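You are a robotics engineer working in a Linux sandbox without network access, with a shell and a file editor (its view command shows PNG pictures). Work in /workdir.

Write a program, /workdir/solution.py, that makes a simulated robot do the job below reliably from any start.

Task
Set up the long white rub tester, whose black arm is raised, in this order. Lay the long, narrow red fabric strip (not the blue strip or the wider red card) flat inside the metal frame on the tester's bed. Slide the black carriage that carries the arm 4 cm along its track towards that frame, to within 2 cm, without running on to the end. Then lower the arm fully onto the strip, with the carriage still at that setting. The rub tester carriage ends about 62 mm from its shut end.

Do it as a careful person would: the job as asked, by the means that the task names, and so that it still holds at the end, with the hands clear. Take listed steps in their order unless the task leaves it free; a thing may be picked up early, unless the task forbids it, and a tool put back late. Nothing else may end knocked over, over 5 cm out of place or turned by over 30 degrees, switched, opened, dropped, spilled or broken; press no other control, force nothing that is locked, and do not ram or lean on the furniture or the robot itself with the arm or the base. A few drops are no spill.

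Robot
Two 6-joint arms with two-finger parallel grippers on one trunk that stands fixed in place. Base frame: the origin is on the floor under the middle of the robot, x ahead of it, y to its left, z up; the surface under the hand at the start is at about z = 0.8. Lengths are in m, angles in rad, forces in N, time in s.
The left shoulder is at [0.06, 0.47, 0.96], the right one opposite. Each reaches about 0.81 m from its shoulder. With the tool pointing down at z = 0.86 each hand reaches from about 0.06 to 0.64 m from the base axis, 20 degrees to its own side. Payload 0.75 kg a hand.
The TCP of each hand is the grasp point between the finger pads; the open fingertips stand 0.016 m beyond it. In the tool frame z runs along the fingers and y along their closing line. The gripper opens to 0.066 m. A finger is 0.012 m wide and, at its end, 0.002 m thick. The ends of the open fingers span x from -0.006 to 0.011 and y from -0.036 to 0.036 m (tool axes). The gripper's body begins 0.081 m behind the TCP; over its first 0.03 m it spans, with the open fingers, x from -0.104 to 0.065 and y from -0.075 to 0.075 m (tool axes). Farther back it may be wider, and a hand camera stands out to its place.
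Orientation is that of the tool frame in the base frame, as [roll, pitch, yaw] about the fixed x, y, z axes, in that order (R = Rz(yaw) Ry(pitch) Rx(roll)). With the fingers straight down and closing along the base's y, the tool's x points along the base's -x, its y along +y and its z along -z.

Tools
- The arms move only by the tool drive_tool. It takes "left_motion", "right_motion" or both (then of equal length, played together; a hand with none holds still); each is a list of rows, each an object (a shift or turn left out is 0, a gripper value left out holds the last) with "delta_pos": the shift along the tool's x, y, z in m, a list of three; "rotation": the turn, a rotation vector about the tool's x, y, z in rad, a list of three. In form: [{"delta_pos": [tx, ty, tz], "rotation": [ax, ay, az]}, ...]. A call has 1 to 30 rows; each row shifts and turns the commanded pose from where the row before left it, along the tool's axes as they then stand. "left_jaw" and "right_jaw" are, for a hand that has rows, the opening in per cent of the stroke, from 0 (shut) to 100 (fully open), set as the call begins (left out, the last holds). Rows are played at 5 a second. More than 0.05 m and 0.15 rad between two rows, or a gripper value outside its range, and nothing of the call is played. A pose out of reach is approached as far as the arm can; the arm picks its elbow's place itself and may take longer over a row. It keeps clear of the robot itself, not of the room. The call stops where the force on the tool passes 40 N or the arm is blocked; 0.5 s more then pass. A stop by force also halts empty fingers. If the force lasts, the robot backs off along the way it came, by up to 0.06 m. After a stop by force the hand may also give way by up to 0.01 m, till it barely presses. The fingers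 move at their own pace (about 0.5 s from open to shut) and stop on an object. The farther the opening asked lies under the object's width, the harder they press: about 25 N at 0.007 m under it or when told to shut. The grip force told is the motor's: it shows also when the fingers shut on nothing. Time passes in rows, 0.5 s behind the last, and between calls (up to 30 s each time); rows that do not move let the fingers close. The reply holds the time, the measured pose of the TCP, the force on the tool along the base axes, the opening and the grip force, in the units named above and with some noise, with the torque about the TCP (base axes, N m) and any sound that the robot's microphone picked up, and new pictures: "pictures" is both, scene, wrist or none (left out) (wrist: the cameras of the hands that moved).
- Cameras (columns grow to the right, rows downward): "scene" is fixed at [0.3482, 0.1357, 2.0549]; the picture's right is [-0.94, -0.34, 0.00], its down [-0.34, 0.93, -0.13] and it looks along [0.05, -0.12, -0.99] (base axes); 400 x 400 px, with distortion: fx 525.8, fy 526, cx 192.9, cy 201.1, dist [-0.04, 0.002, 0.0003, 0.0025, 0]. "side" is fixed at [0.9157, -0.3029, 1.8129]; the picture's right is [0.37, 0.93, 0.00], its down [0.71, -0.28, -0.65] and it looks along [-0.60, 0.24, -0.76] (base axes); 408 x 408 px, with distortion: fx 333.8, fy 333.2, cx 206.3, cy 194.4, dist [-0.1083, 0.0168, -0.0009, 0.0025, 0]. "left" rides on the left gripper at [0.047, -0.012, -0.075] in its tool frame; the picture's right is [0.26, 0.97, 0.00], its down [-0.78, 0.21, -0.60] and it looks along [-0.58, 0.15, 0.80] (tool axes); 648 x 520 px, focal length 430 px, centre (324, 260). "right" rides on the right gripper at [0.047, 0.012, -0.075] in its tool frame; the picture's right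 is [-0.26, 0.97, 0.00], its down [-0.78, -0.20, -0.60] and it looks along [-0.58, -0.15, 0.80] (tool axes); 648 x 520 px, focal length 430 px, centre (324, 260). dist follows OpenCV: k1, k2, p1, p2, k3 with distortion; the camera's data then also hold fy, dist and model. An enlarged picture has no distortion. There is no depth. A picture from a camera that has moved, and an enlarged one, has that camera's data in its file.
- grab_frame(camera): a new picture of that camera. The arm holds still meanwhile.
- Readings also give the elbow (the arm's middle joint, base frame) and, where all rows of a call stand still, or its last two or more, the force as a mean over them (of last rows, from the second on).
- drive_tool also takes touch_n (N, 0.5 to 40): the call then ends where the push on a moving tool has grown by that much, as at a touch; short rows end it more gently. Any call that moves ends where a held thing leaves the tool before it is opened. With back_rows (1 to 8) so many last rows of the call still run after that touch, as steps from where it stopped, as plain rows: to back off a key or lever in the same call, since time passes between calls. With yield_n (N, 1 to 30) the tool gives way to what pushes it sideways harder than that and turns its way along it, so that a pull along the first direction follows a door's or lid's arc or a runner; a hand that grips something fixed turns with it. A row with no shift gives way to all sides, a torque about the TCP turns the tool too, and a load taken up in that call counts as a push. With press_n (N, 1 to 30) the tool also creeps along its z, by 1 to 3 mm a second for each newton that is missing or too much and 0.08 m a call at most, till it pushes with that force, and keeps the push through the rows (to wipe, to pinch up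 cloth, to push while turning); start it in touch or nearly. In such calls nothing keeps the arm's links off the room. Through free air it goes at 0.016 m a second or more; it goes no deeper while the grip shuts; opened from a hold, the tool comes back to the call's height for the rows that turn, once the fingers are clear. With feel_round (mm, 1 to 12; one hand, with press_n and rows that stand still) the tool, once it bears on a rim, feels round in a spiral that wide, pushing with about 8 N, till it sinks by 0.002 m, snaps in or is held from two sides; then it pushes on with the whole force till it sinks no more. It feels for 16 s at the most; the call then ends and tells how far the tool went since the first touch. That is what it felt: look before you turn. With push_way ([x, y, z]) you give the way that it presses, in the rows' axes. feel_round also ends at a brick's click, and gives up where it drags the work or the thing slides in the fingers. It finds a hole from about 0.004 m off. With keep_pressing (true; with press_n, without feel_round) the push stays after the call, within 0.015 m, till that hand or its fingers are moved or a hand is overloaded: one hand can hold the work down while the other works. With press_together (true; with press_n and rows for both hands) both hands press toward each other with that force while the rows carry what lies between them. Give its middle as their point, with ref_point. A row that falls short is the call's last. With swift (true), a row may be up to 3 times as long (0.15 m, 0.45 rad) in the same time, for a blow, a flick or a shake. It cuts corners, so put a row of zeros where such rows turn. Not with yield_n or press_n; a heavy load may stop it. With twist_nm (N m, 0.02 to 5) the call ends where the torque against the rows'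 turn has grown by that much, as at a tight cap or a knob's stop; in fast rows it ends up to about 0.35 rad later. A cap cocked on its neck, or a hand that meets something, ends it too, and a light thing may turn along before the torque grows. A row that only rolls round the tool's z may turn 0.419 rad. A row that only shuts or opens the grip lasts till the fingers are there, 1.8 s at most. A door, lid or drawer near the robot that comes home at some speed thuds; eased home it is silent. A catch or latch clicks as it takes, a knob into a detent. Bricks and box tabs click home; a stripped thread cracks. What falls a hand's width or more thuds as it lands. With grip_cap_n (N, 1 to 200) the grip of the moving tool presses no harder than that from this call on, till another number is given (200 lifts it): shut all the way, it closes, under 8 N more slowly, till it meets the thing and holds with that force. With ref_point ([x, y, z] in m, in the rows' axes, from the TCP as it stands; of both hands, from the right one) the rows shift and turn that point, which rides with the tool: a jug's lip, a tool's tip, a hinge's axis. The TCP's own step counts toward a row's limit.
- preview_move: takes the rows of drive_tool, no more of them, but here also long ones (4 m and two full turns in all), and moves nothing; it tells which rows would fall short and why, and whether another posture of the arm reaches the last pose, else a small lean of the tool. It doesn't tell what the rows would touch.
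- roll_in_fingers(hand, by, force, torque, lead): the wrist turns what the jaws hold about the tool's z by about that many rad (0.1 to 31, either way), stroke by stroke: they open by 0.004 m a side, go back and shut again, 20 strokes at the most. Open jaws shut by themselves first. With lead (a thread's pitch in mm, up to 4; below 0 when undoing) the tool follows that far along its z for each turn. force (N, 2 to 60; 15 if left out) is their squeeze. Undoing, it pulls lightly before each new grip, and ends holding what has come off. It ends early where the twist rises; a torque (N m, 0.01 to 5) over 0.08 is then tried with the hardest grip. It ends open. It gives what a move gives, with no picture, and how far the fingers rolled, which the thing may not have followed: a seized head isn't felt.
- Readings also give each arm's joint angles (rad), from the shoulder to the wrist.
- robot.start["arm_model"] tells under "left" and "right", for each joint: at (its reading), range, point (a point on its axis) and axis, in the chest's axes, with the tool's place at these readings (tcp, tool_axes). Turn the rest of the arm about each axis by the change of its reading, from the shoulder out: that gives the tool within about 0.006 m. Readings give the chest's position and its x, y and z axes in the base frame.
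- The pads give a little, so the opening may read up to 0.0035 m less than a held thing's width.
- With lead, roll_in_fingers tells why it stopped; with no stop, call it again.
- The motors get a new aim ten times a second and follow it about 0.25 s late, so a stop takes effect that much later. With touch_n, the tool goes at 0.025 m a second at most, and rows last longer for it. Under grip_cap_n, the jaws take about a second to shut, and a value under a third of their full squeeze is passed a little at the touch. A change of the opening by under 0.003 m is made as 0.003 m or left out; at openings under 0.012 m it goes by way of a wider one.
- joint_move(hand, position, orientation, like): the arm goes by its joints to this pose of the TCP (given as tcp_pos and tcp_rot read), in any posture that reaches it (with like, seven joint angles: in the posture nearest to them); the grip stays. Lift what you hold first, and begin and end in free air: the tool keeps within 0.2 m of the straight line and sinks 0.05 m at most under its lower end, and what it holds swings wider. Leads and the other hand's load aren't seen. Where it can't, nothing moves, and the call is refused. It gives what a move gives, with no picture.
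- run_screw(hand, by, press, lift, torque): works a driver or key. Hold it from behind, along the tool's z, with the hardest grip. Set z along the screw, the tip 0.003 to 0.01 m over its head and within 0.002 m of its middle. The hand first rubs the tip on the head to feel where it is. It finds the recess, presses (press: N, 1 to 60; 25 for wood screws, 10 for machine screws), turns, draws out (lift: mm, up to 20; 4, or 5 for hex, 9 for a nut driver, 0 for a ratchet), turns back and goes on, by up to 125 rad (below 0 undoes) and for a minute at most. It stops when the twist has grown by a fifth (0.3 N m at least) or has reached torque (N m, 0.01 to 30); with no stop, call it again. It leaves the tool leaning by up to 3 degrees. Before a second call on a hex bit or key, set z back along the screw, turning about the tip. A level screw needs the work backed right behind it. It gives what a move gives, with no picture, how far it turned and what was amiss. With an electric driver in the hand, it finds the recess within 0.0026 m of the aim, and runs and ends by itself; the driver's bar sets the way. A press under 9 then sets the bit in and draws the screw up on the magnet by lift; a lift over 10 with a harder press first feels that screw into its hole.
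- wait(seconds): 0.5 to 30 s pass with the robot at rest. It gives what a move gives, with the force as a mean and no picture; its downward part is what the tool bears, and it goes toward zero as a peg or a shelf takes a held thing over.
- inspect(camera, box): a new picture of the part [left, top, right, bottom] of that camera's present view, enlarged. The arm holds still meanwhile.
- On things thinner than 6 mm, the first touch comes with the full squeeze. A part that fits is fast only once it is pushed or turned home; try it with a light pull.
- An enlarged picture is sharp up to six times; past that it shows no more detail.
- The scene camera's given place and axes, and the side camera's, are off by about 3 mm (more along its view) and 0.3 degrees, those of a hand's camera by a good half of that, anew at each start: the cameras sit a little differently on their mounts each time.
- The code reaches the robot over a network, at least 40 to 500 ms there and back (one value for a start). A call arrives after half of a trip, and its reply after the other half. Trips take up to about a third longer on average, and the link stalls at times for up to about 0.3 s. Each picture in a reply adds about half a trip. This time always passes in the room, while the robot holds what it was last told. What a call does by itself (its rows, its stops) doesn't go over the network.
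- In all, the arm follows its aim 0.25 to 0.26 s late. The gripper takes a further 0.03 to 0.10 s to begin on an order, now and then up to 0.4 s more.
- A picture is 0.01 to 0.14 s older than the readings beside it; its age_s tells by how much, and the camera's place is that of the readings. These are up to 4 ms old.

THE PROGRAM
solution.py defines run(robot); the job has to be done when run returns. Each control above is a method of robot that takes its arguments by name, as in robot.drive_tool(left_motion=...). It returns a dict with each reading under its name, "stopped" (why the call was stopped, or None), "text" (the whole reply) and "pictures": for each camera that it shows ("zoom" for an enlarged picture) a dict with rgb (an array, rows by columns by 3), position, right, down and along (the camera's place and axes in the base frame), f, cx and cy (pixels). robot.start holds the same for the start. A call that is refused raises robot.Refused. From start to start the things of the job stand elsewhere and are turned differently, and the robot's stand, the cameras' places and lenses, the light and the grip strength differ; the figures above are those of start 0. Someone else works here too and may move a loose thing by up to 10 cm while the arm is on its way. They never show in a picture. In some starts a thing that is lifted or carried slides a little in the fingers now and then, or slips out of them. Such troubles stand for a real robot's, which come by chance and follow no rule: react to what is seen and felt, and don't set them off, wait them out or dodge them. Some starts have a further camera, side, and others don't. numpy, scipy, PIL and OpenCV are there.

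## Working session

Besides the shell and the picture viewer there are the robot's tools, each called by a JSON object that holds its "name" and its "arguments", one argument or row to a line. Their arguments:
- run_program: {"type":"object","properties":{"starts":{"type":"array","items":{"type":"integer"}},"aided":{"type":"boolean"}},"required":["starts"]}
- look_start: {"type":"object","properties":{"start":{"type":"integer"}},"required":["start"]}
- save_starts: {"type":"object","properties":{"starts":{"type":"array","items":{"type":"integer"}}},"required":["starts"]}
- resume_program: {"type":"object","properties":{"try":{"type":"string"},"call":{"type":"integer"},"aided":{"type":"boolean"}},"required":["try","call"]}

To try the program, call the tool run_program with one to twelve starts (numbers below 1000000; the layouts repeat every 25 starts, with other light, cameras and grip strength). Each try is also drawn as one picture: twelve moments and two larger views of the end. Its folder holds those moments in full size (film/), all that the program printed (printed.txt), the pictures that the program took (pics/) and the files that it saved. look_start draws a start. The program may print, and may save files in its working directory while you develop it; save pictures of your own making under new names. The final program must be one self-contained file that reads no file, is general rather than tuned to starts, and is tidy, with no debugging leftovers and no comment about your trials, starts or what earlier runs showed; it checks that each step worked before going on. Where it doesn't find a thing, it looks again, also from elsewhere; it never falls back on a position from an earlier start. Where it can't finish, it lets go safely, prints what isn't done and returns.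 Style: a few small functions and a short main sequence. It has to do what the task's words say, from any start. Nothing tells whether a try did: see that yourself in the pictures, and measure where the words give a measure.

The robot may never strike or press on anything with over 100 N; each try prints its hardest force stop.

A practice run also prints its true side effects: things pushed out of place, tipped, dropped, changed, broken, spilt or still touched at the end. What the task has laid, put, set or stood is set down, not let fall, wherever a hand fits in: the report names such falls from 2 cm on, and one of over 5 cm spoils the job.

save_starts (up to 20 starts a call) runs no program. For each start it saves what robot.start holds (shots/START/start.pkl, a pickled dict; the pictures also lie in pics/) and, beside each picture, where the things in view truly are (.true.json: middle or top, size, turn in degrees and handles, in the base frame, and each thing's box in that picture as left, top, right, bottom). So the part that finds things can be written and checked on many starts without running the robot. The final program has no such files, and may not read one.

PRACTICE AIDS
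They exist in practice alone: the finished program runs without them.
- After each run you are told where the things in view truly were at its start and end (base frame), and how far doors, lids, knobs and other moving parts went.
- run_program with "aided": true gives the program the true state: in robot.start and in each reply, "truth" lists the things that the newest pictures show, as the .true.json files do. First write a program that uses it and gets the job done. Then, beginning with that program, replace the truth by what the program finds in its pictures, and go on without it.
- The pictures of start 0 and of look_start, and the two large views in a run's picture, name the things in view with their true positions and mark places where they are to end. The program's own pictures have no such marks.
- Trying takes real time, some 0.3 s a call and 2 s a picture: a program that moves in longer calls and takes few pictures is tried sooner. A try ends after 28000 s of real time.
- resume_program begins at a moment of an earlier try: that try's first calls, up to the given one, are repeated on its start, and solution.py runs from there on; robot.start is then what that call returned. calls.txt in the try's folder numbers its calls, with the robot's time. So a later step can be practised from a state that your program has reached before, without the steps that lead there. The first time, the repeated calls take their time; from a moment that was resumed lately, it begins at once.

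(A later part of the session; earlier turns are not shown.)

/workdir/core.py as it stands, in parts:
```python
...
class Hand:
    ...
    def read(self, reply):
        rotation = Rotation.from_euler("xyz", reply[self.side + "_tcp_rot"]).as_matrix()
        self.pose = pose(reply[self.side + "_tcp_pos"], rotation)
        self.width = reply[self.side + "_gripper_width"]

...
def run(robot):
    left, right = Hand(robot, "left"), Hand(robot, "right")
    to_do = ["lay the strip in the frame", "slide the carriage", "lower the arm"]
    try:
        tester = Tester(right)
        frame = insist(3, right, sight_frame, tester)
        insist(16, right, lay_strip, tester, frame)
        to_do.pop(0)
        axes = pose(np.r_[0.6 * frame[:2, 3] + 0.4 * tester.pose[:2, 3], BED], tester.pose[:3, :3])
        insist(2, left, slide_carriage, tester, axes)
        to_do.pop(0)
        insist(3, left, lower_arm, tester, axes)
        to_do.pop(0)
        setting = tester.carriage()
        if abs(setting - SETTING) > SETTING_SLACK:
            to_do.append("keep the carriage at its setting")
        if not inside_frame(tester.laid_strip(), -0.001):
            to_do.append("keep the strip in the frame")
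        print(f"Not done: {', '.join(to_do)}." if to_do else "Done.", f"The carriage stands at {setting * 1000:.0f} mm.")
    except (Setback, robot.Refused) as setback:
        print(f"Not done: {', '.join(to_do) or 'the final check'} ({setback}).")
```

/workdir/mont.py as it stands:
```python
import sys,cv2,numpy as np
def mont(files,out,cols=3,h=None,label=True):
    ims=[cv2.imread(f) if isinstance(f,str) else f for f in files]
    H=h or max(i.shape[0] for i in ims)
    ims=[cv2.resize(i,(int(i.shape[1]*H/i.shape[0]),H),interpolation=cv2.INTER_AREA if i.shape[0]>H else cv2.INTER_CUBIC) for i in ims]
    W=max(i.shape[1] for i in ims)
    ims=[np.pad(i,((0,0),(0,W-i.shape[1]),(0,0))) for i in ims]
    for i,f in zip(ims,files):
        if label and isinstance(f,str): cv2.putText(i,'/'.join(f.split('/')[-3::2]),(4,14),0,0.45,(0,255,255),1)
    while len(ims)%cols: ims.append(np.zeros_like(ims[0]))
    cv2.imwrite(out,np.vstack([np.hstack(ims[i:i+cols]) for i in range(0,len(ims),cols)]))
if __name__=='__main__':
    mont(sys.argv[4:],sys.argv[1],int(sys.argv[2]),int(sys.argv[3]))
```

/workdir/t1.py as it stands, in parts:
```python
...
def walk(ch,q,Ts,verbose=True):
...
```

```bash
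cd /workdir && sed -n 1,75p runs/033_start45/notes.txt | cut -c1-220; ls runs/033_start45; cat v_hold.py; cat show.py
```

```text
   fit __init__ OK 24 at [ 544.3 -135.2  862. ] 90.1 moved [1.3 0.8 0. ] [0.  0.  0.1]
   fit __init__ OK 24 at [ 543.1 -137.   862. ] 90.0 moved [ 0.1 -1.   0. ] [ 0.  0. -0.]
4 r sight_frame 490 t 5.9 [ 545. -287. 1019.] miss [ 0.6 -2.6 -2.9] [-0.7  0.3 -0.4] F [-19.  -3.  -6.] w 65.9 
5 r close_in 478 t 7.8 [ 545. -287.  969.] miss [0.8 1.1 4.2] [ 0.  -0.2  0.1] F [ 3. -0.  6.] w 65.9 
   fit sight_frame OK 24 at [ 555.5 -128.   889.3] 88.7 moved [11.2  7.2 27.3] [ 6.3  1.  -1.3]
7 r close_in 478 t 10.9 [ 553. -170.  933.] miss [-1.9 -0.9 -3.7] [-0.5  0.3  0.2] F [-18.  -8.   0.] w 65.9 
   fit sight_frame OK 20 at [ 554.7 -136.8  877.5] 88.4 moved [ 1.7 -6.1  2. ] [-0.8  0.2 -0.3]
9 r close_in 478 t 13.1 [ 555. -150.  909.] miss [-0.2 -0.8  1.4] [-0.1  0.2  0.2] F [-18.  -8.  -0.] w 65.9 
   fit sight_frame OK 18 at [ 554.8 -138.7  875.1] 88.3 moved [0.5 0.3 0.3] [-0.1  0.3 -0.1]
11 r rise 408 t 15.9 [ 555. -147.  983.] miss [  1.8  -2.2 -20.8] [-1.3  1.8  0.1] F [-7. -2. -6.] w 65.9 
12 r rise 408 t 17.5 [ 555. -147. 1003.] miss [  1.4  -2.5 -23.4] [-1.4  2.  -0. ] F [-4. -1. -7.] w 65.9 
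13 r park 413 t 21.7 [ 300. -470. 1158.] miss [ 1.   0.6 -4.8] [0.1 0.7 0.5] F [ 5.  1. -2.] w 65.9 
   fit find_strip OK 24 at [ 361.3 -203.1  800. ] 90.2 moved [-1.7  0.9  0. ] [0.  0.  0.2]
16 r pick_up 513 t 26.9 [ 362. -315.  999.] miss [ 1.9 -2.6  3. ] [-0.6 -0.4 -0.2] F [-1. -1.  3.] w 65.9 
17 r close_in 478 t 29.1 [ 362. -315.  907.] miss [ 0.2  1.2 -1.1] [ 0.1 -0.2  0.3] F [ 2. -0.  6.] w 65.9 
   fit pick_up OK 24 at [ 379.5 -213.6  814.9] -93.8 moved [18.1  9.5 14.9] [ 4.4  0.6 -4. ]
19 r close_in 478 t 31.5 [ 374. -253.  869.] miss [-2.6 -2.4 -2.7] [-0.4  0.5  0.1] F [-9. -5.  3.] w 65.9 
   fit pick_up OK 18 at [ 378.  -222.2  809.8] -94.4 moved [ 2.6 -6.1 -0.2] [-0.3  0.2 -0.6]
21 r close_in 478 t 33.6 [ 376. -233.  842.] miss [ 0.8 -0.5  0.1] [-0.3 -0.3  0.1] F [-9. -5.  4.] w 65.9 
   fit pick_up OK 17 at [ 377.3 -225.5  807.9] -94.8 moved [ 1.2 -1.8  0. ] [-0.4  0.3 -0.3]
23 r pick_up 517 t 35.4 [ 377. -232.  833.] miss [-0.7  0.8  1.6] [0.3 0.2 0. ] F [-7. -3.  5.] w 65.9 
24 r pick_up 518 t 37.0 [ 377. -232.  823.] miss [1.4 1.1 3.2] [ 0.1 -0.4  0.2] F [-9. -9. 12.] w 65.9 
25 r pick_up 520 t 38.0 [ 377. -228.  822.] miss [-0.8 -1.6  4. ] [-0.2 -0.1  0.5] F [-1.  1. -1.] w 54.3 stopped in row 1 (right hand): the force on the tool passed its limit at 40 N (the readings are from after the sto
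26 r let_go 424 t 39.6 [ 376. -230.  826.] miss [0.2 0.  0.1] [ 0.1 -0.2  0.1] F [-1.  1.  2.] w 65.9 
27 r rise 408 t 43.0 [ 376. -230.  982.] miss [-1.6 -1.9 -9.7] [-0.5  1.1 -0. ] F [ 0.  2. -8.] w 65.9 
28 r park 413 t 47.3 [ 300. -470. 1158.] miss [-4.  0. -1.] [ 0.5 -0.4  0.1] F [ -9.   1. -10.] w 65.9 
   fit find_strip OK 24 at [ 359.1 -202.7  800. ] 90.5 moved [-0.6  1.1  0. ] [ 0.   0.  -0.7]
31 r pick_up 513 t 52.4 [ 360. -315.  999.] miss [ 0.1 -1.5  3.8] [ 0.  -0.7 -0.6] F [-2. -2.  5.] w 65.9 
32 r close_in 478 t 54.6 [ 360. -315.  907.] miss [1.6 1.4 1.9] [ 0.3 -0.5 -0.1] F [ 2. -1.  7.] w 65.9 
   fit pick_up OK 24 at [ 377.2 -212.9  815. ] -93.6 moved [17.9  9.8 15. ] [ 4.3  0.4 -4.1]
34 r close_in 478 t 57.1 [ 371. -252.  870.] miss [-3.6 -2.2 -3.6] [0.  0.9 0.2] F [-10.  -5.   3.] w 65.9 
   fit pick_up OK 18 at [ 376.3 -221.4  809.8] -94.4 moved [ 3.4 -6.  -0.3] [-0.4  0.4 -0.7]
36 r close_in 478 t 59.2 [ 374. -232.  842.] miss [0.4 1.  0.3] [-0.2 -0.1 -0.2] F [-9. -5.  4.] w 65.9 
   fit pick_up OK 17 at [ 374.9 -225.   808. ] -94.6 moved [ 0.6 -2.2 -0. ] [-0.4  0.3 -0.2]
38 r pick_up 517 t 61.2 [ 375. -232.  833.] miss [2.1 1.2 2. ] [ 0.4 -0.7  0.3] F [-1. -1.  5.] w 65.9 
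39 r pick_up 518 t 62.8 [ 374. -231.  823.] miss [2.4 0.6 3.2] [ 0.3 -0.7 -0.2] F [-2. -2. 10.] w 65.9 
40 r pick_up 520 t 64.3 [ 374. -231.  819.] miss [0.8 1.4 7.4] [ 0.7 -0.6 -0.3] F [-3. -4. 14.] w 49.4 
41 r rise 408 t 65.9 [ 374. -231.  844.] miss [-4.6 -2.6 -9.8] [-0.6  1.3 -0.2] F [  1.   1. -10.] w 49.4 
42 r rise 408 t 67.5 [ 374. -231.  861.] miss [ -3.8  -2.3 -11.6] [-0.6  1.5 -0.1] F [ -2.   1. -10.] w 49.4 
   fit held_strip OK 17 at [ 369.3 -230.4  831.3] -95.1 moved [ 2.4 -1.2  0.7] [ 0.2 -0.2 -0.5]
44 r rise 408 t 70.2 [ 374. -231.  934.] miss [ -3.1  -2.7 -10.5] [-0.6  1.5 -0.3] F [  1.   0. -10.] w 49.4 
45 r lay_down 533 t 72.8 [ 557. -150.  952.] miss [-1.8 -1.1 -0.2] [-0.1  0.1 -0. ] F [-22.  -9.  -4.] w 49.4 
46 r lay_down 535 t 74.6 [ 556. -147.  927.] miss [ 3.6 -1.3  3.7] [-0.2 -0.3 -0.3] F [4. 0. 4.] w 49.4 
   fit held_strip OK 17 at [ 559.6 -145.7  912.8] -91.9 moved [ 0.1 -0.9 -0.2] [ 0.4 -0.4  0.1]
48 r lay_down 535 t 76.8 [ 556. -145.  913.] miss [ 0.2 -0.4 -0. ] [ 0.  -0.  -0.2] F [3. 0. 4.] w 49.4 
   fit held_strip OK 17 at [ 555.5 -142.7  894.4] -91.9 moved [-0.2 -0.3  0.1] [ 0.1  0.3 -0. ]
50 r lay_down 535 t 78.7 [ 556. -144.  903.] miss [ 0.2 -0.1  0.3] [ 0.  -0.  -0.3] F [4. 1. 4.] w 49.4 
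   fit held_strip OK 17 at [ 555.7 -141.7  885.3] -92.0 moved [ 0.2 -0.5 -0.3] [-0.  -0.   0.1]
52 r lay_down 535 t 80.7 [ 555. -143.  899.] miss [-0.1 -0.1  0. ] [ 0.  -0.  -0.1] F [3. 1. 4.] w 49.4 
   fit held_strip OK 17 at [ 554.9 -140.4  880.6] -91.9 moved [-0.2  0.3  0.2] [ 0.  0. -0.]
54 r lay_down 537 t 82.5 [ 555. -142.  891.] miss [ 0.7 -0.2  1.9] [ 0.1 -0.2 -0.3] F [3. 1. 6.] w 49.4 
55 r lay_down 538 t 88.8 [ 553. -139.  887.] miss [ 3.4 -3.   6. ] [ 0.3 -0.3 -0.7] F [-6. -4.  5.] w 50.2 
56 r lay_down 541 t 91.9 [ 553. -139.  932.] miss [ -0.4  -3.8 -21.1] [-0.9  2.  -0.3] F [-1. -1. -7.] w 55.4 
57 r lay_down 542 t 93.5 [ 553. -139.  932.] miss [  0.   -3.3 -20.1] [-0.8  1.8 -0.4] F [22. 10. -2.] w 65.9 
58 r rise 408 t 95.8 [ 553. -139. 1002.] miss [  1.7  -2.1 -19.6] [-0.6  1.9 -0.4] F [-3. -1. -8.] w 65.9 
59 r park 413 t 99.9 [ 300. -470. 1158.] miss [ 1.  0. -4.] [ 0.7  0.8 -0.1] F [ 0.  1. -7.] w 65.9 
   fit laid_strip FAILED 14 at [ 544.3 -135.2  862. ] 90.1 moved [0. 0. 0.] [0. 0. 0.]
   fit laid_strip OK 24 at [ 544.8 -134.4  862. ] -90.0 moved [0.6 0.8 0. ] [ 0.   0.  -0.1]
   carriage 21.3 []
62 l slide_carriage 572 t 105.3 [555. 349. 984.] miss [-2.3  2.5 -4.6] [0.3 0.3 0.4] F [-23.   0.  -4.] w 0.0 
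63 l slide_carriage 573 t 107.2 [555. 324. 914.] miss [0.8 1.7 2.6] [ 0.2 -0.2 -0.1] F [6. 1. 7.] w 0.0 
64 l slide_carriage 574 t 109.1 [555. 314. 894.] miss [ 0.5 -0.4 -1.5] [ 0.1  0.1 -0.1] F [-5.  1.  3.] w 0.0 
65 l slide_carriage 574 t 110.5 [555. 314. 894.] miss [ 0.2 -0.5 -1.8] [ 0.1  0.2 -0.1] F [5. 0. 4.] w 0.0 
66 l slide_carriage 575 t 113.0 [555. 282. 894.] miss [-4.2  4.9 -2.3] [0.3 0.5 0.1] F [-14.   6.  -0.] w 0.0 
67 l slide_carriage 576 t 115.2 [555. 265. 894.] miss [-0.1  0.   0.3] [0.3 0.4 0. ] F [-19.   7.   1.] w 0.0 
68 l slide_carriage 577 t 117.5 [555. 315. 944.] miss [ -3.7  -0.7 -20.3] [ 0.5  2.6 -0. ] F [-3. -0. -9.] w 0.0 
69 l rise 408 t 119.5 [ 555.  315. 1002.] miss [ -1.4  -0.1 -21.2] [ 0.4  2.4 -0.2] F [ -4.  -0. -10.] w 0.0 
70 l park 413 t 123.9 [ 301.  470. 1158.] miss [ 1.2 -1.5 -7.2] [-0.1  1.3 -0.4] F [  1.  -2. -10.] w 0.0 
   carriage 57.8 []
72 l slide_carriage 572 t 128.9 [555. 313. 984.] miss [-3.2  2.9 -2.4] [0.6 0.6 0.2] F [-22.   3.  -5.] w 0.0 
73 l slide_carriage 573 t 130.9 [555. 288. 914.] miss [1.2 2.3 1.9] [ 0.5 -0.1 -0.1] F [ 6. -0.  6.] w 0.0 
74 l slide_carriage 574 t 132.7 [555. 278. 894.] miss [-0.2 -0.3  0.1] [ 0.4 -0.1  0.1] F [6. 0. 7.] w 0.0 
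75 l slide_carriage 575 t 134.7 [555. 262. 894.] miss [-2.6  2.9 -3.3] [-0.1  0.4  0. ] F [-13.   6.   2.] w 0.0 
76 l slide_carriage 576 t 136.2 [555. 261. 894.] miss [ 0.8  0.7 -1.2] [0.1 0.2 0.2] F [-22.   6.  -1.] w 0.0 
77 l slide_carriage 577 t 138.4 [555. 311. 944.] miss [ -3.9  -0.1 -21. ] [0.5 2.7 0.1] F [-4. -1. -9.] w 0.0 
calls.txt
film
film.png
log.pkl
notes.txt
pics
printed.txt
solution.py
import pickle,sys,numpy as np,core as C,cv2
from mont import mont
np.set_printoptions(precision=1,suppress=True,linewidth=200)
ims=[]
for r in sys.argv[1:]:
    F=[l for l in pickle.load(open(f'runs/{r}/log.pkl','rb')) if l[0]=='fit']; T=F[0][3]
    for f in F:
        if f[4]=='laid_strip' and not np.allclose(f[2],f[3]):
            U=np.linalg.inv(T)@f[3]; print(r,U[:2,3]*1000,round(C.heading(U),1))
            ims.append(np.uint8(np.nan_to_num(C.patch(f[1],T,np.arange(-.1,.1,.0003),np.arange(-.042,.042,.0003),.003)))[...,::-1].copy())
mont(ims,'v/a.png',2,280)
"""python3 show.py run out idx... : draw fits (by order) of a run's log"""
import sys,pickle,cv2,numpy as np,core as C
from mont import mont
def overlay(pic,T,edges,reach=0.002,k=2,guess=None):
    im=cv2.resize(pic['rgb'][...,::-1],None,fx=k,fy=k,interpolation=cv2.INTER_CUBIC).copy()
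    for TT,col in ((guess,(255,255,0)),(T,(0,255,0))):
        if TT is None: continue
        for d,m,p in edges:
            a,b=(C.project(pic,C.place(TT,[m-0.25*p,m+0.25*p]))+0.5)*k-0.5
            if np.abs([a,b]).max()<5000: cv2.line(im,tuple(np.int32(a*16)),tuple(np.int32(b*16)),col,1,cv2.LINE_AA,4)
    for m,p,ray in C.trace(pic,T,edges,reach):
        a=(C.project(pic,pic['position']+ray)+0.5)*k-0.5
        cv2.circle(im,tuple(np.int32(a*16)),32,(255,0,255),-1,cv2.LINE_AA,4)
    return im
def fits(run): return [l for l in pickle.load(open(f'runs/{run}/log.pkl','rb')) if l[0]=='fit']
if __name__=='__main__':
    F=fits(sys.argv[1]); ims=[]
    for i in map(int,sys.argv[3:]):
        _,pic,g,T,who=F[i][:5]
        edges={'sight_frame':C.RIM_CLOSE_UP+C.BED_SIDES,'find':C.RIM}.get(who,C.CLOTH)
        ims.append(overlay(pic,T,edges))
    mont(ims,sys.argv[2],min(2,len(ims)),800 if len(ims)<3 else 620)
```

```bash
cd /workdir && for s in 44 46 48; do echo == $s; cat runs/033_start$s/printed.txt; done; grep -n -v "^[0-9]* l " runs/033_start44/notes.txt | cut -c1-200 | sed -n 1,150p
```

```text
== 44
Beginning lay_strip again: stopped in row 18 (right hand): the held thing left the tool; the commanded pose is now the measured one
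Beginning lay_strip again: the strip may be resting on the frame's rim
Beginning lay_strip again: the strip may be resting on the frame's rim
Beginning lay_strip again: the strip may be resting on the frame's rim
Done. The carriage stands at 63 mm.
== 46
Beginning lay_strip again: the strip may be resting on the frame's rim
Beginning lay_strip again: stopped in row 3 (right hand): the held thing left the tool; the commanded pose is now the measured one
Beginning lay_strip again: the strip may be resting on the frame's rim
Done. The carriage stands at 63 mm.
== 48
Beginning lay_strip again: the strip may be resting on the frame's rim
Beginning lay_strip again: the strip is not in the fingers
Beginning lay_strip again: stopped in row 4 (right hand): the held thing left the tool; the commanded pose is now the measured one
Beginning lay_strip again: the strip may be resting on the frame's rim
Beginning lay_strip again: stopped in row 4 (right hand): the held thing left the tool; the commanded pose is now the measured one
Done. The carriage stands at 64 mm.
1:   fit __init__ OK 24 at [ 549.2 -134.2  862. ] 90.2 moved [0.2 1.8 0. ] [0.  0.  0.2]
2:   fit __init__ OK 24 at [ 547.6 -135.1  862. ] 89.8 moved [-1.4  0.9  0. ] [ 0.   0.  -0.2]
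3:4 r sight_frame 490 t 5.3 [ 550. -286. 1019.] miss [ 0.  -4.1 -1.6] [-0.8  0.4 -0.4] F [-22.  -5.  -6.] w 66.0 
4:5 r close_in 478 t 7.0 [ 550. -286.  969.] miss [2.2 0.6 3.6] [-0.2 -0.4 -0.1] F [5. 0. 6.] w 66.0 
5:   fit sight_frame OK 24 at [ 548.3 -134.3  857.4] 90.9 moved [-0.9 -0.1 -4.6] [-0.6 -3.2  0.7]
6:7 r close_in 478 t 9.8 [ 544. -165.  921.] miss [-3.2 -0.6 -4.8] [-0.2  0.4  0.5] F [-19.  -9.  -1.] w 66.0 
7:   fit sight_frame OK 20 at [ 549.  -135.9  860.6] 90.7 moved [ 1.8 -2.1  2. ] [-0.4  1.  -0.2]
8:9 r close_in 478 t 11.6 [ 547. -142.  896.] miss [ 1.4  0.5 -0.2] [-0.1 -0.1 -0.2] F [-22. -11.  -2.] w 66.0 
9:   fit sight_frame OK 18 at [ 549.4 -135.8  860.7] 90.8 moved [ 1.3 -0.3 -0.2] [0.2 0.6 0.1]
10:11 r rise 408 t 14.2 [ 548. -138.  985.] miss [  1.4  -2.5 -24.8] [-1.5  2.   0. ] F [-6. -4. -8.] w 66.0 
11:12 r rise 408 t 15.7 [ 548. -138. 1007.] miss [  1.8  -2.  -20.5] [-1.3  1.6 -0. ] F [-10.  -6.  -8.] w 66.0 
12:13 r park 413 t 19.8 [ 300. -470. 1158.] miss [ 3.4  1.6 -7.2] [-0.   1.5  0.4] F [ 1.  1. -8.] w 66.0 
13:   fit find_strip OK 24 at [ 377.7 -186.3  800. ] 172.4 moved [1.7 0.5 0. ] [ 0.   0.  -0.4]
14:16 r pick_up 513 t 23.2 [ 286. -174.  999.] miss [-1.1 -5.4 -4.3] [-1.1  0.1 -0. ] F [ -4. -12.  -2.] w 66.0 
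15:17 r close_in 478 t 25.3 [ 286. -174.  907.] miss [1.8 5.1 6. ] [ 0.3 -0.3  0.4] F [-0.  2.  6.] w 66.0 
16:   fit pick_up OK 24 at [ 380.2 -183.2  799.5] 173.5 moved [ 2.5  3.1 -0.5] [0.2 0.8 1.1]
17:19 r close_in 478 t 27.6 [ 350. -181.  863.] miss [-2.3 -4.2 -3.1] [-0.5 -0.4 -0.4] F [ -8. -10.   3.] w 66.0 
18:   fit pick_up OK 17 at [ 377.6 -183.9  800. ] 173.6 moved [-3.1  0.6 -0.3] [-0.1 -0.2  0.1]
19:21 r close_in 478 t 29.3 [ 371. -184.  835.] miss [0.1 0.6 0.1] [-0.2  0.  -0.3] F [-8. -8.  4.] w 66.0 
20:   fit pick_up OK 17 at [ 377.1 -183.9  800.1] 173.6 moved [-0.8  0.5 -0.2] [-0.  -0.2  0. ]
21:23 r pick_up 517 t 30.9 [ 373. -183.  826.] miss [1.2 1.9 1.7] [0.2 0.1 0.4] F [-5. -4.  5.] w 66.0 
22:24 r pick_up 518 t 32.4 [ 373. -183.  816.] miss [3.2 2.1 3.8] [ 0.2 -0.6  0.2] F [-5. -6.  9.] w 65.9 
23:25 r pick_up 520 t 33.8 [ 373. -181.  816.] miss [ 3.4 -1.1  3.9] [-0.2 -0.8  0.2] F [-0.  2. 12.] w 49.2 
24:26 r rise 408 t 35.3 [ 373. -181.  841.] miss [ -2.1  -7.  -15.6] [-1.8  0.8 -0. ] F [  3.   2. -10.] w 49.2 
25:27 r rise 408 t 36.7 [ 373. -181.  860.] miss [ -1.8  -7.9 -16.8] [-2.2  1.  -0.2] F [ -0.  -2. -10.] w 49.2 
26:   fit held_strip OK 17 at [ 372.9 -190.4  824.2] 173.3 moved [1.  2.2 0.4] [ 1.5 -0.4  0.2]
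27:29 r rise 408 t 39.3 [ 373. -181.  939.] miss [ -0.6  -6.4 -17.9] [-2.3  1.  -0.2] F [ -0.  -1. -10.] w 49.2 
28:30 r lay_down 533 t 43.9 [ 546. -136.  940.] miss [-0.7 -1.6 -4.4] [-0.9  0.5  0.1] F [8. 3. 3.] w 0.0 stopped in row 18 (right hand): the held thing left the tool; the commanded pose is now the me
29:31 r let_go 424 t 46.2 [ 546. -138.  936.] miss [ 0.1  0.  -0.1] [ 0.  -0.1 -0.1] F [8. 4. 2.] w 65.9 
30:32 r rise 408 t 48.1 [ 546. -138.  982.] miss [-0.6 -0.3 -8.1] [-0.3  0.7 -0.1] F [-12.  -6.  -8.] w 65.9 
31:33 r park 413 t 52.1 [ 300. -470. 1158.] miss [-1.5 -1.  -5.1] [1.  0.5 0.3] F [-2.  0. -9.] w 65.9 
32:   fit find_strip OK 24 at [ 558.3 -118.9  862. ] 91.3 moved [1.7 0.2 0. ] [ 0.   0.  -0.4]
33:36 r pick_up 513 t 56.7 [ 561. -231.  999.] miss [-1.7 -2.4  5.2] [ 0.3 -0.4 -0.5] F [-25.  -8.  -6.] w 65.9 
34:37 r close_in 478 t 58.2 [ 561. -231.  969.] miss [1.6 1.  4.5] [ 0.1 -0.6 -0. ] F [6. 1. 6.] w 65.9 
35:   fit pick_up OK 24 at [ 559.  -140.4  862.2] -88.1 moved [ 0.2 -1.5  0.2] [-1.4 -0.7  0.7]
36:39 r close_in 478 t 60.5 [ 559. -170.  926.] miss [-2.  -0.6 -3.7] [0.1 0.4 0.3] F [-20. -10.  -2.] w 65.9 
37:   fit pick_up OK 18 at [ 559.5 -140.7  863.9] -87.9 moved [ 0.4 -1.4  0.3] [0.7 0.  0.2]
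38:41 r close_in 478 t 62.3 [ 559. -147.  899.] miss [1.4 0.7 0.1] [-0.2 -0.  -0.1] F [-5. -3.  3.] w 65.9 
39:   fit pick_up OK 17 at [ 559.2 -140.9  864. ] -87.9 moved [-0.3 -0.6 -0.2] [ 0.2  0.  -0. ]
40:43 r pick_up 516 t 64.0 [ 561. -145.  893.] miss [ 0.6 -0.3  5.8] [ 0.3 -0.6 -0.2] F [8. 4. 4.] w 61.0 
41:44 r pick_up 517 t 65.3 [ 559. -145.  890.] miss [ 0.8 -0.2  2.8] [ 0.2 -0.3  0.1] F [7. 4. 5.] w 61.0 
42:45 r pick_up 518 t 66.8 [ 559. -145.  880.] miss [0.6 0.3 1. ] [ 0.3 -0.3  0.2] F [-4. -2.  4.] w 61.0 
43:46 r pick_up 520 t 68.2 [ 558. -144.  871.] miss [ 1.9 -0.1  9.2] [ 0.6 -0.8  0. ] F [6. 1. 5.] w 49.2 
44:47 r rise 408 t 69.7 [ 558. -144.  896.] miss [ -2.9  -1.5 -10. ] [-0.5  0.8  0. ] F [-12.  -6.  -7.] w 49.2 
45:48 r rise 408 t 71.1 [ 558. -144.  916.] miss [ -2.9  -1.4 -17.2] [-0.7  1.4  0.1] F [-6. -4. -8.] w 49.2 
46:   fit held_strip OK 18 at [ 554.2 -142.   881.8] -87.9 moved [0.7 0.4 0.4] [-0.1 -0.5  0.1]
47:50 r rise 408 t 72.9 [ 558. -144.  939.] miss [ -3.   -0.7 -22.2] [-0.8  2.   0.1] F [  1.   1. -10.] w 49.2 
48:51 r lay_down 533 t 74.2 [ 547. -139.  937.] miss [ -0.4  -1.9 -17. ] [-0.8  1.5  0.2] F [27. 12. -1.] w 49.2 
49:52 r lay_down 535 t 75.6 [ 548. -139.  912.] miss [-0.2  0.4 -6. ] [-0.4  0.3 -0.1] F [24. 11. -1.] w 49.2 
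50:   fit held_strip OK 18 at [ 548.  -134.7  889.6] -89.4 moved [ 0.1  0.2 -0.1] [ 0.1 -0.2 -0.1]
51:54 r lay_down 535 t 77.4 [ 548. -140.  897.] miss [-0.4  1.2  0.9] [-0.  -0.6 -0.1] F [19.  8.  1.] w 49.2 
52:   fit held_strip OK 18 at [ 548.2 -134.5  881.8] -89.2 moved [-0.1 -0.3  0.1] [ 0.  -0.   0.1]
53:56 r lay_down 535 t 79.2 [ 548. -139.  888.] miss [-0.6  2.  10. ] [ 0.4 -0.7  0.1] F [-1. -0.  1.] w 49.2 
54:   fit held_strip OK 18 at [ 548.4 -133.6  881.7] -89.1 moved [ 0.1 -0.3 -0.1] [-0.  0. -0.]
55:58 r lay_down 535 t 81.0 [ 548. -139.  884.] miss [0.4 0.1 5.4] [ 0.6 -0.4  0.2] F [-2. -1.  2.] w 49.2 
56:   fit held_strip OK 18 at [ 549.4 -135.   872.2] -88.9 moved [-0.1  0.2  0. ] [-0.1  0.  -0. ]
57:60 r lay_down 537 t 82.7 [ 549. -140.  876.] miss [2.3 1.2 7.5] [ 0.6 -0.7 -0.2] F [10.  3. 12.] w 49.2 
58:61 r lay_down 538 t 85.0 [ 550. -141.  867.] miss [ 2.1  2.2 16.1] [ 1.2 -1.1 -0.2] F [2. 0. 0.] w 55.2 
59:62 r lay_down 540 t 86.5 [ 550. -141.  867.] miss [ 5.7 -0.9 16.4] [ 1.1 -1.6 -0.5] F [-4. -4. -2.] w 65.4 
60:63 r lay_down 541 t 89.5 [ 550. -141.  912.] miss [ -2.1  -0.8 -12.4] [-0.5  1.2  0.1] F [-7. -5. -7.] w 66.0 
61:64 r lay_down 542 t 90.8 [ 550. -141.  912.] miss [ -1.9  -0.4 -11.9] [-0.5  1.1  0. ] F [-6. -2. -6.] w 66.0 
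62:65 r rise 408 t 93.0 [ 550. -141.  994.] miss [ -0.    0.1 -13.9] [-0.5  1.4  0.3] F [-8. -3. -9.] w 66.0 
63:66 r park 413 t 97.1 [ 300. -470. 1158.] miss [-1.2 -1.9 -5.1] [1.2 0.4 0.2] F [ 1.  1. -9.] w 66.0 
64:   fit laid_strip FAILED 14 at [ 549.2 -134.2  862. ] 90.2 moved [0. 0. 0.] [0. 0. 0.]
65:   fit laid_strip OK 24 at [ 551.8 -132.5  862. ] -90.1 moved [2.5 1.7 0. ] [ 0.   0.  -0.3]
66:68 r let_go 424 t 98.7 [ 300. -470. 1158.] miss [-1.2 -1.9 -4.6] [1.1 0.3 0.2] F [ 1.  1. -8.] w 66.0 
67:69 r park 413 t 100.0 [ 300. -470. 1158.] miss [-1.2 -2.2 -4.3] [1.1 0.2 0.2] F [ 3.  2. -7.] w 66.0 
68:   fit find_strip OK 24 at [ 551.8 -112.6  862. ] 89.9 moved [0.8 0.4 0. ] [ 0.   0.  -0.1]
69:72 r pick_up 513 t 104.6 [ 552. -225.  999.] miss [-2.  -1.6  4.4] [ 0.2 -0.3 -0.4] F [-23.  -7.  -7.] w 66.0 
70:73 r close_in 478 t 106.0 [ 552. -225.  969.] miss [2.3 0.8 4.7] [ 0.3 -0.5  0.1] F [-0. -0.  5.] w 66.0 
71:   fit pick_up OK 24 at [ 551.9 -134.1  858.3] -89.5 moved [ 0.1 -1.5 -3.7] [-1.5 -0.8  0.6]
72:75 r close_in 478 t 108.2 [ 551. -163.  923.] miss [-2.6 -0.2 -2.6] [0.1 0.2 0.1] F [-20. -10.  -1.] w 66.0 
73:   fit pick_up OK 17 at [ 551.9 -135.   860. ] -89.4 moved [ 0.  -2.2  0.2] [0.8 0.1 0.1]
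74:77 r close_in 478 t 109.9 [ 552. -142.  895.] miss [ 0.9 -0.2 -0.6] [-0.5 -0.   0.3] F [-21. -12.   0.] w 66.0 
75:   fit pick_up OK 17 at [ 551.8 -135.1  860.2] -89.3 moved [-0.2 -0.4 -0.1] [0.4 0.1 0.1]
76:79 r pick_up 516 t 111.4 [ 554. -140.  889.] miss [ 0.3 -0.3  6.3] [-0.  -0.5 -0. ] F [-3. -2.  4.] w 61.0 
77:80 r pick_up 517 t 112.7 [ 552. -139.  886.] miss [2.  1.9 4.8] [ 0.5 -0.5 -0.2] F [3. 2. 6.] w 61.0 
78:81 r pick_up 518 t 114.2 [ 552. -139.  876.] miss [0.8 1.  7.5] [ 1.3 -0.3 -0.8] F [-4. -2. 11.] w 61.4 
79:82 r pick_up 520 t 115.6 [ 549. -141.  865.] miss [ 2.5  2.6 18.4] [ 1.4 -0.9 -0.4] F [ 6.  0. 13.] w 49.1 
80:83 r rise 408 t 117.1 [ 549. -141.  890.] miss [-1.9 -0.7 -4.2] [0.  0.5 0.1] F [-16.  -8.  -5.] w 49.1 
81:84 r rise 408 t 118.5 [ 549. -141.  913.] miss [ -2.4  -1.4 -15.9] [-0.5  1.4  0. ] F [-7. -3. -9.] w 49.1 
82:85 r rise 408 t 119.8 [ 549. -141.  924.] miss [ -3.   -1.6 -20.7] [-0.7  1.8  0.1] F [-2. -1. -9.] w 49.1 
83:   fit held_strip OK 17 at [ 545.5 -139.   880.4] -88.5 moved [1.  1.2 0. ] [ 0.6 -0.3 -0.2]
84:87 r rise 408 t 121.6 [ 549. -141.  943.] miss [ -2.1  -0.8 -21.6] [-0.7  1.9  0.2] F [ -0.  -0. -10.] w 49.1 
85:88 r lay_down 533 t 122.9 [ 545. -140.  944.] miss [  0.   -0.6 -16.3] [-0.8  1.8 -0.2] F [28. 13.  0.] w 49.1 
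86:89 r lay_down 535 t 124.3 [ 546. -140.  919.] miss [-0.3 -1.  -9.2] [-0.5  0.3 -0.3] F [26. 12. -2.] w 49.1 
87:   fit held_strip OK 17 at [ 546.1 -137.7  886.2] -89.3 moved [ 0.2 -0.2 -0.3] [ 0. -0. -0.]
88:91 r lay_down 535 t 126.1 [ 546. -140.  904.] miss [0.7 0.2 2. ] [ 0.1 -0.7  0.1] F [18.  8.  2.] w 49.1 
89:   fit held_strip OK 17 at [ 547.6 -136.   882.5] -88.9 moved [-0.1  0.3 -0.3] [-0.1  0.   0. ]
90:93 r lay_down 535 t 127.9 [ 546. -141.  896.] miss [ 0.2  1.7 10. ] [ 0.3 -0.7  0.1] F [10.  4.  4.] w 49.1 
91:   fit held_strip OK 17 at [ 547.4 -134.9  881.6] -88.9 moved [-0.1  0.  -0.2] [0. 0. 0.]
92:95 r lay_down 535 t 129.6 [ 547. -141.  891.] miss [-0.4  2.2  5.7] [ 0.6 -0.6  0.3] F [5. 3. 5.] w 49.1 
93:   fit held_strip OK 17 at [ 547.2 -135.   872.8] -88.7 moved [ 0.2 -0.7  0.4] [-0. -0.  0.]
94:97 r lay_down 537 t 131.4 [ 547. -140.  882.] miss [ 0.3 -0.3  1.8] [ 0.6 -0.2 -0.1] F [-12.  -6.   4.] w 49.1 
95:98 r lay_down 538 t 133.7 [ 547. -142.  873.] miss [ 0.6  2.2 11.8] [ 1.  -0.9 -0. ] F [-2. -1. -0.] w 55.1 
96:99 r lay_down 540 t 135.2 [ 547. -142.  873.] miss [ 1.   2.4 11.5] [ 1.  -1.  -0.1] F [13.  5.  3.] w 66.0 
97:100 r lay_down 541 t 138.2 [ 547. -142.  918.] miss [ -2.   -0.2 -14.9] [-0.5  1.3 -0. ] F [-5. -2. -7.] w 66.0 
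98:101 r lay_down 542 t 139.5 [ 547. -142.  918.] miss [ -1.8  -0.  -14.1] [-0.5  1.2  0. ] F [-3. -2. -7.] w 66.0 
99:102 r rise 408 t 141.7 [ 547. -142.  996.] miss [  0.1   0.9 -14.7] [-0.5  1.3  0.2] F [ -6.  -3. -10.] w 66.0 
100:103 r park 413 t 145.8 [ 300. -470. 1158.] miss [-0.2 -0.6 -4.4] [1.1 0.6 0.3] F [ 2.  0. -7.] w 66.0 
101:   fit laid_strip FAILED 14 at [ 549.2 -134.2  862. ] 90.2 moved [0. 0. 0.] [0. 0. 0.]
102:   fit laid_strip OK 24 at [ 547.9 -134.4  862. ] -90.0 moved [-1.4 -0.2  0. ] [ 0.   0.  -0.2]
103:105 r let_go 424 t 147.4 [ 300. -470. 1158.] miss [-0.2 -0.9 -3.9] [1.1 0.5 0.3] F [ 3.  1. -5.] w 66.0 
104:106 r park 413 t 148.6 [ 300. -470. 1158.] miss [-0.3 -0.8 -3.6] [1.1 0.5 0.3] F [ 3.  2. -4.] w 66.0 
105:   fit find_strip OK 24 at [ 547.9 -114.5  862. ] 90.0 moved [1.9 0.5 0. ] [ 0.  0. -0.]
106:109 r pick_up 513 t 153.3 [ 548. -227.  999.] miss [-1.1 -2.5  5.7] [ 0.2 -0.3 -0.3] F [-24.  -7.  -7.] w 66.0 
107:110 r close_in 478 t 154.7 [ 548. -227.  969.] miss [2.  0.9 5.3] [ 0.4 -0.7 -0.2] F [4. 0. 6.] w 66.0 
108:   fit pick_up OK 24 at [ 548.  -135.7  858.6] -89.2 moved [ 0.1 -1.2 -3.4] [-1.3 -0.5  0.8]
109:112 r close_in 478 t 156.9 [ 548. -165.  923.] miss [-2.5  0.8 -4.3] [-0.   0.5  0.4] F [-16.  -8.  -0.] w 66.0 
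110:   fit pick_up OK 17 at [ 547.8 -136.5  860. ] -89.2 moved [-0.5 -1.9  0.2] [ 0.7 -0.   0.1]
111:114 r close_in 478 t 158.7 [ 548. -143.  895.] miss [ 1.1 -0.6  0.9] [-0.1 -0.1 -0.1] F [-15.  -8.   1.] w 66.0 
112:   fit pick_up OK 17 at [ 547.9 -137.1  860.1] -89.1 moved [-0.1 -0.9 -0.2] [0.3 0.  0.1]
113:116 r pick_up 516 t 160.2 [ 549. -142.  889.] miss [-0.8 -0.3  6.4] [ 0.2 -0.2  0.1] F [-20. -11.  -1.] w 61.0 
114:117 r pick_up 517 t 161.4 [ 548. -141.  886.] miss [2.9 0.8 5.4] [ 0.2 -0.7 -0.2] F [5. 2. 6.] w 61.0 
115:118 r pick_up 518 t 162.9 [ 548. -141.  876.] miss [ 1.7 -0.   7.7] [ 0.8 -0.6 -0.6] F [-5. -5. 10.] w 61.3 
116:119 r pick_up 520 t 164.3 [ 546. -142.  864.] miss [ 2.8  1.5 19.4] [ 1.2 -1.  -0.5] F [ 1. -2. 11.] w 49.1 
117:120 r rise 408 t 165.8 [ 546. -142.  889.] miss [ 0.2 -1.5 -2.8] [-0.1  0.1 -0.6] F [-14.  -6.  -7.] w 49.1 
118:121 r rise 408 t 167.2 [ 546. -142.  912.] miss [  0.1  -3.2 -13.6] [-0.4  1.3 -1. ] F [-3. -2. -9.] w 49.1 
119:122 r rise 408 t 168.5 [ 546. -142.  922.] miss [  0.7  -3.4 -17.8] [-0.6  1.7 -1.3] F [ -0.  -1. -11.] w 49.1 
120:   fit held_strip OK 20 at [ 545.5 -140.4  879.1] -89.7 moved [ 1.8  1.2 -1.7] [-11.7  -0.9   0. ]
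121:124 r rise 408 t 170.3 [ 546. -142.  940.] miss [ -1.7  -2.8 -20.7] [-0.9  2.2 -0.4] F [ -1.  -1. -10.] w 49.1 
122:125 r lay_down 533 t 171.8 [ 547. -146.  944.] miss [ -1.2   0.5 -15.3] [-0.8  1.8  0.2] F [26.  9. -3.] w 49.1 
123:126 r lay_down 535 t 173.2 [ 547. -146.  919.] miss [ 0.   0.4 -2.5] [-0.1  0.1 -0. ] F [20.  9. -2.] w 49.1 
124:   fit held_strip OK 21 at [ 547.6 -136.4  893. ] -89.1 moved [ 0.3 -0.6 -0.3] [-5.5 -0.  -0.3]
125:128 r lay_down 535 t 175.0 [ 547. -148.  904.] miss [-0.   0.5  7.3] [ 0.4 -0.7  0.3] F [12.  4.  1.] w 49.1 
126:   fit held_strip OK 21 at [ 548.  -135.5  887.9] -88.7 moved [ 0.1  0.2 -0.2] [-0.1 -0.1 -0.2]
127:130 r lay_down 535 t 176.8 [ 548. -149.  895.] miss [ 1.   0.6 10.8] [ 0.3 -1.2 -0. ] F [5. 1. 5.] w 49.1 
128:   fit held_strip OK 21 at [ 549.3 -136.5  882.6] -88.8 moved [-0.2 -0.7  0. ] [-0.1 -0.1  0. ]
129:132 r lay_down 535 t 178.6 [ 548. -148.  890.] miss [-0.5 -0.1 -1.5] [0.  0.1 0.2] F [-6. -2.  3.] w 49.1 
130:   fit held_strip OK 21 at [ 547.5 -136.3  865.3] -88.7 moved [0.  0.4 0. ] [-0.   0.1  0. ]
131:134 r lay_down 537 t 180.2 [ 548. -149.  882.] miss [0.6 0.3 2.2] [ 0.  -0.3 -0.1] F [4. 3. 4.] w 49.1 
132:135 r lay_down 538 t 182.4 [ 549. -150.  873.] miss [-0.3  2.1 10.4] [ 0.2 -0.8  0.4] F [ 2. -0.  1.] w 55.1 
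133:136 r lay_down 540 t 184.3 [ 549. -150.  873.] miss [-0.6  2.3 10.8] [ 0.3 -0.7  0.4] F [-6. -2.  1.] w 66.0 
134:137 r lay_down 541 t 187.4 [ 549. -150.  918.] miss [ -3.    0.5 -16.9] [-0.2  1.8  0.2] F [-2. -0. -8.] w 66.0 
135:138 r lay_down 542 t 188.6 [ 549. -150.  918.] miss [ -2.8   0.5 -16.1] [-0.2  1.7  0.1] F [-1.  1. -8.] w 66.0 
136:139 r rise 408 t 190.9 [ 549. -150.  998.] miss [  0.5   0.8 -16.1] [-0.3  1.8  0.1] F [ 5.  3. -7.] w 66.0 
137:140 r park 413 t 195.1 [ 300. -470. 1158.] miss [ 0.2 -2.9 -3.6] [1.1 0.6 0.4] F [ 3.  1. -7.] w 66.0 
138:   fit laid_strip FAILED 14 at [ 549.2 -134.2  862. ] 90.2 moved [0. 0. 0.] [0. 0. 0.]
139:   fit laid_strip OK 24 at [ 550.  -136.9  862. ] -89.5 moved [ 0.8 -2.7  0. ] [0.  0.  0.3]
140:142 r let_go 424 t 196.7 [ 300. -470. 1158.] miss [ 0.2 -3.3 -3.1] [1.1 0.5 0.3] F [ 2.  1. -7.] w 66.0 
141:143 r park 413 t 198.0 [ 300. -470. 1158.] miss [ 0.  -3.3 -2.8] [1.1 0.5 0.3] F [ 4.  1. -5.] w 66.0 
142:   fit find_strip OK 24 at [ 549.8 -116.7  862. ] 90.5 moved [1.8 0.3 0. ] [0.  0.  0.5]
143:146 r pick_up 513 t 202.6 [ 551. -229.  999.] miss [-0.8 -1.1  6.7] [ 0.4 -0.2 -0.4] F [-23.  -8.  -7.] w 66.0 
144:147 r close_in 478 t 204.1 [ 551. -229.  969.] miss [1.8 1.  5.1] [ 0.2 -0.5  0.1] F [4. 1. 6.] w 66.0 
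145:   fit pick_up OK 24 at [ 550.1 -138.1  858.6] -88.8 moved [ 0.1 -1.3 -3.4] [-1.1 -0.8  0.7]
146:149 r close_in 478 t 206.3 [ 550. -168.  922.] miss [-2.6 -0.7 -4.6] [-0.   0.4  0.5] F [-21. -10.   0.] w 66.0 
147:   fit pick_up OK 18 at [ 550.3 -138.9  859.9] -88.6 moved [ 0.1 -1.8  0.2] [0.8 0.  0.1]
148:151 r close_in 478 t 208.0 [ 550. -146.  895.] miss [ 0.6 -0.3  0.1] [-0.2 -0.1 -0.1] F [-21. -12.   0.] w 66.0 
149:   fit pick_up OK 17 at [ 549.8 -139.3  860.2] -88.6 moved [-0.5 -0.5  0.1] [0.2 0.  0. ]
150:153 r pick_up 516 t 209.7 [ 552. -145.  888.] miss [-0.3 -0.3  7.4] [ 0.3 -0.2  0.1] F [-14.  -7.   1.] w 61.0 
```

```bash
cd /workdir && python3 - <<'E'
s=open('core.py').read()
old='''        print(f"Not done: {', '.join(to_do)}." if to_do else "Done.", f"The carriage stands at {setting * 1000:.0f} mm.")
'''
new='''        outcome = f"Not done: {', '.join(to_do)}" if to_do else "Done"
        print(f"{outcome}. The carriage stands at {setting * 1000:.0f} mm.")
'''
assert old in s
open('core.py','w').write(s.replace(old,new))
E
awk 'length>118{print FILENAME": "FNR": "length}' core.py; python3 -m pyflakes core.py 2>&1 | head; python3 - <<'E'
import ast,re
src=open('/workdir/core.py').read(); t=ast.parse(src)
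names=set()
for n in ast.walk(t):
    if isinstance(n,(ast.FunctionDef,ast.ClassDef)): names.add(n.name)
for n in t.body:
    if isinstance(n,ast.Assign):
        for x in ast.walk(n.targets[0]):
            if isinstance(x,ast.Name): names.add(x.id)
print([n for n in names if len(re.findall(r'\b'+n+r'\b',src))<2])
E
cat core.py devtail.py > solution.py
```

```text
python3.13: No module named pyflakes
['run']
```

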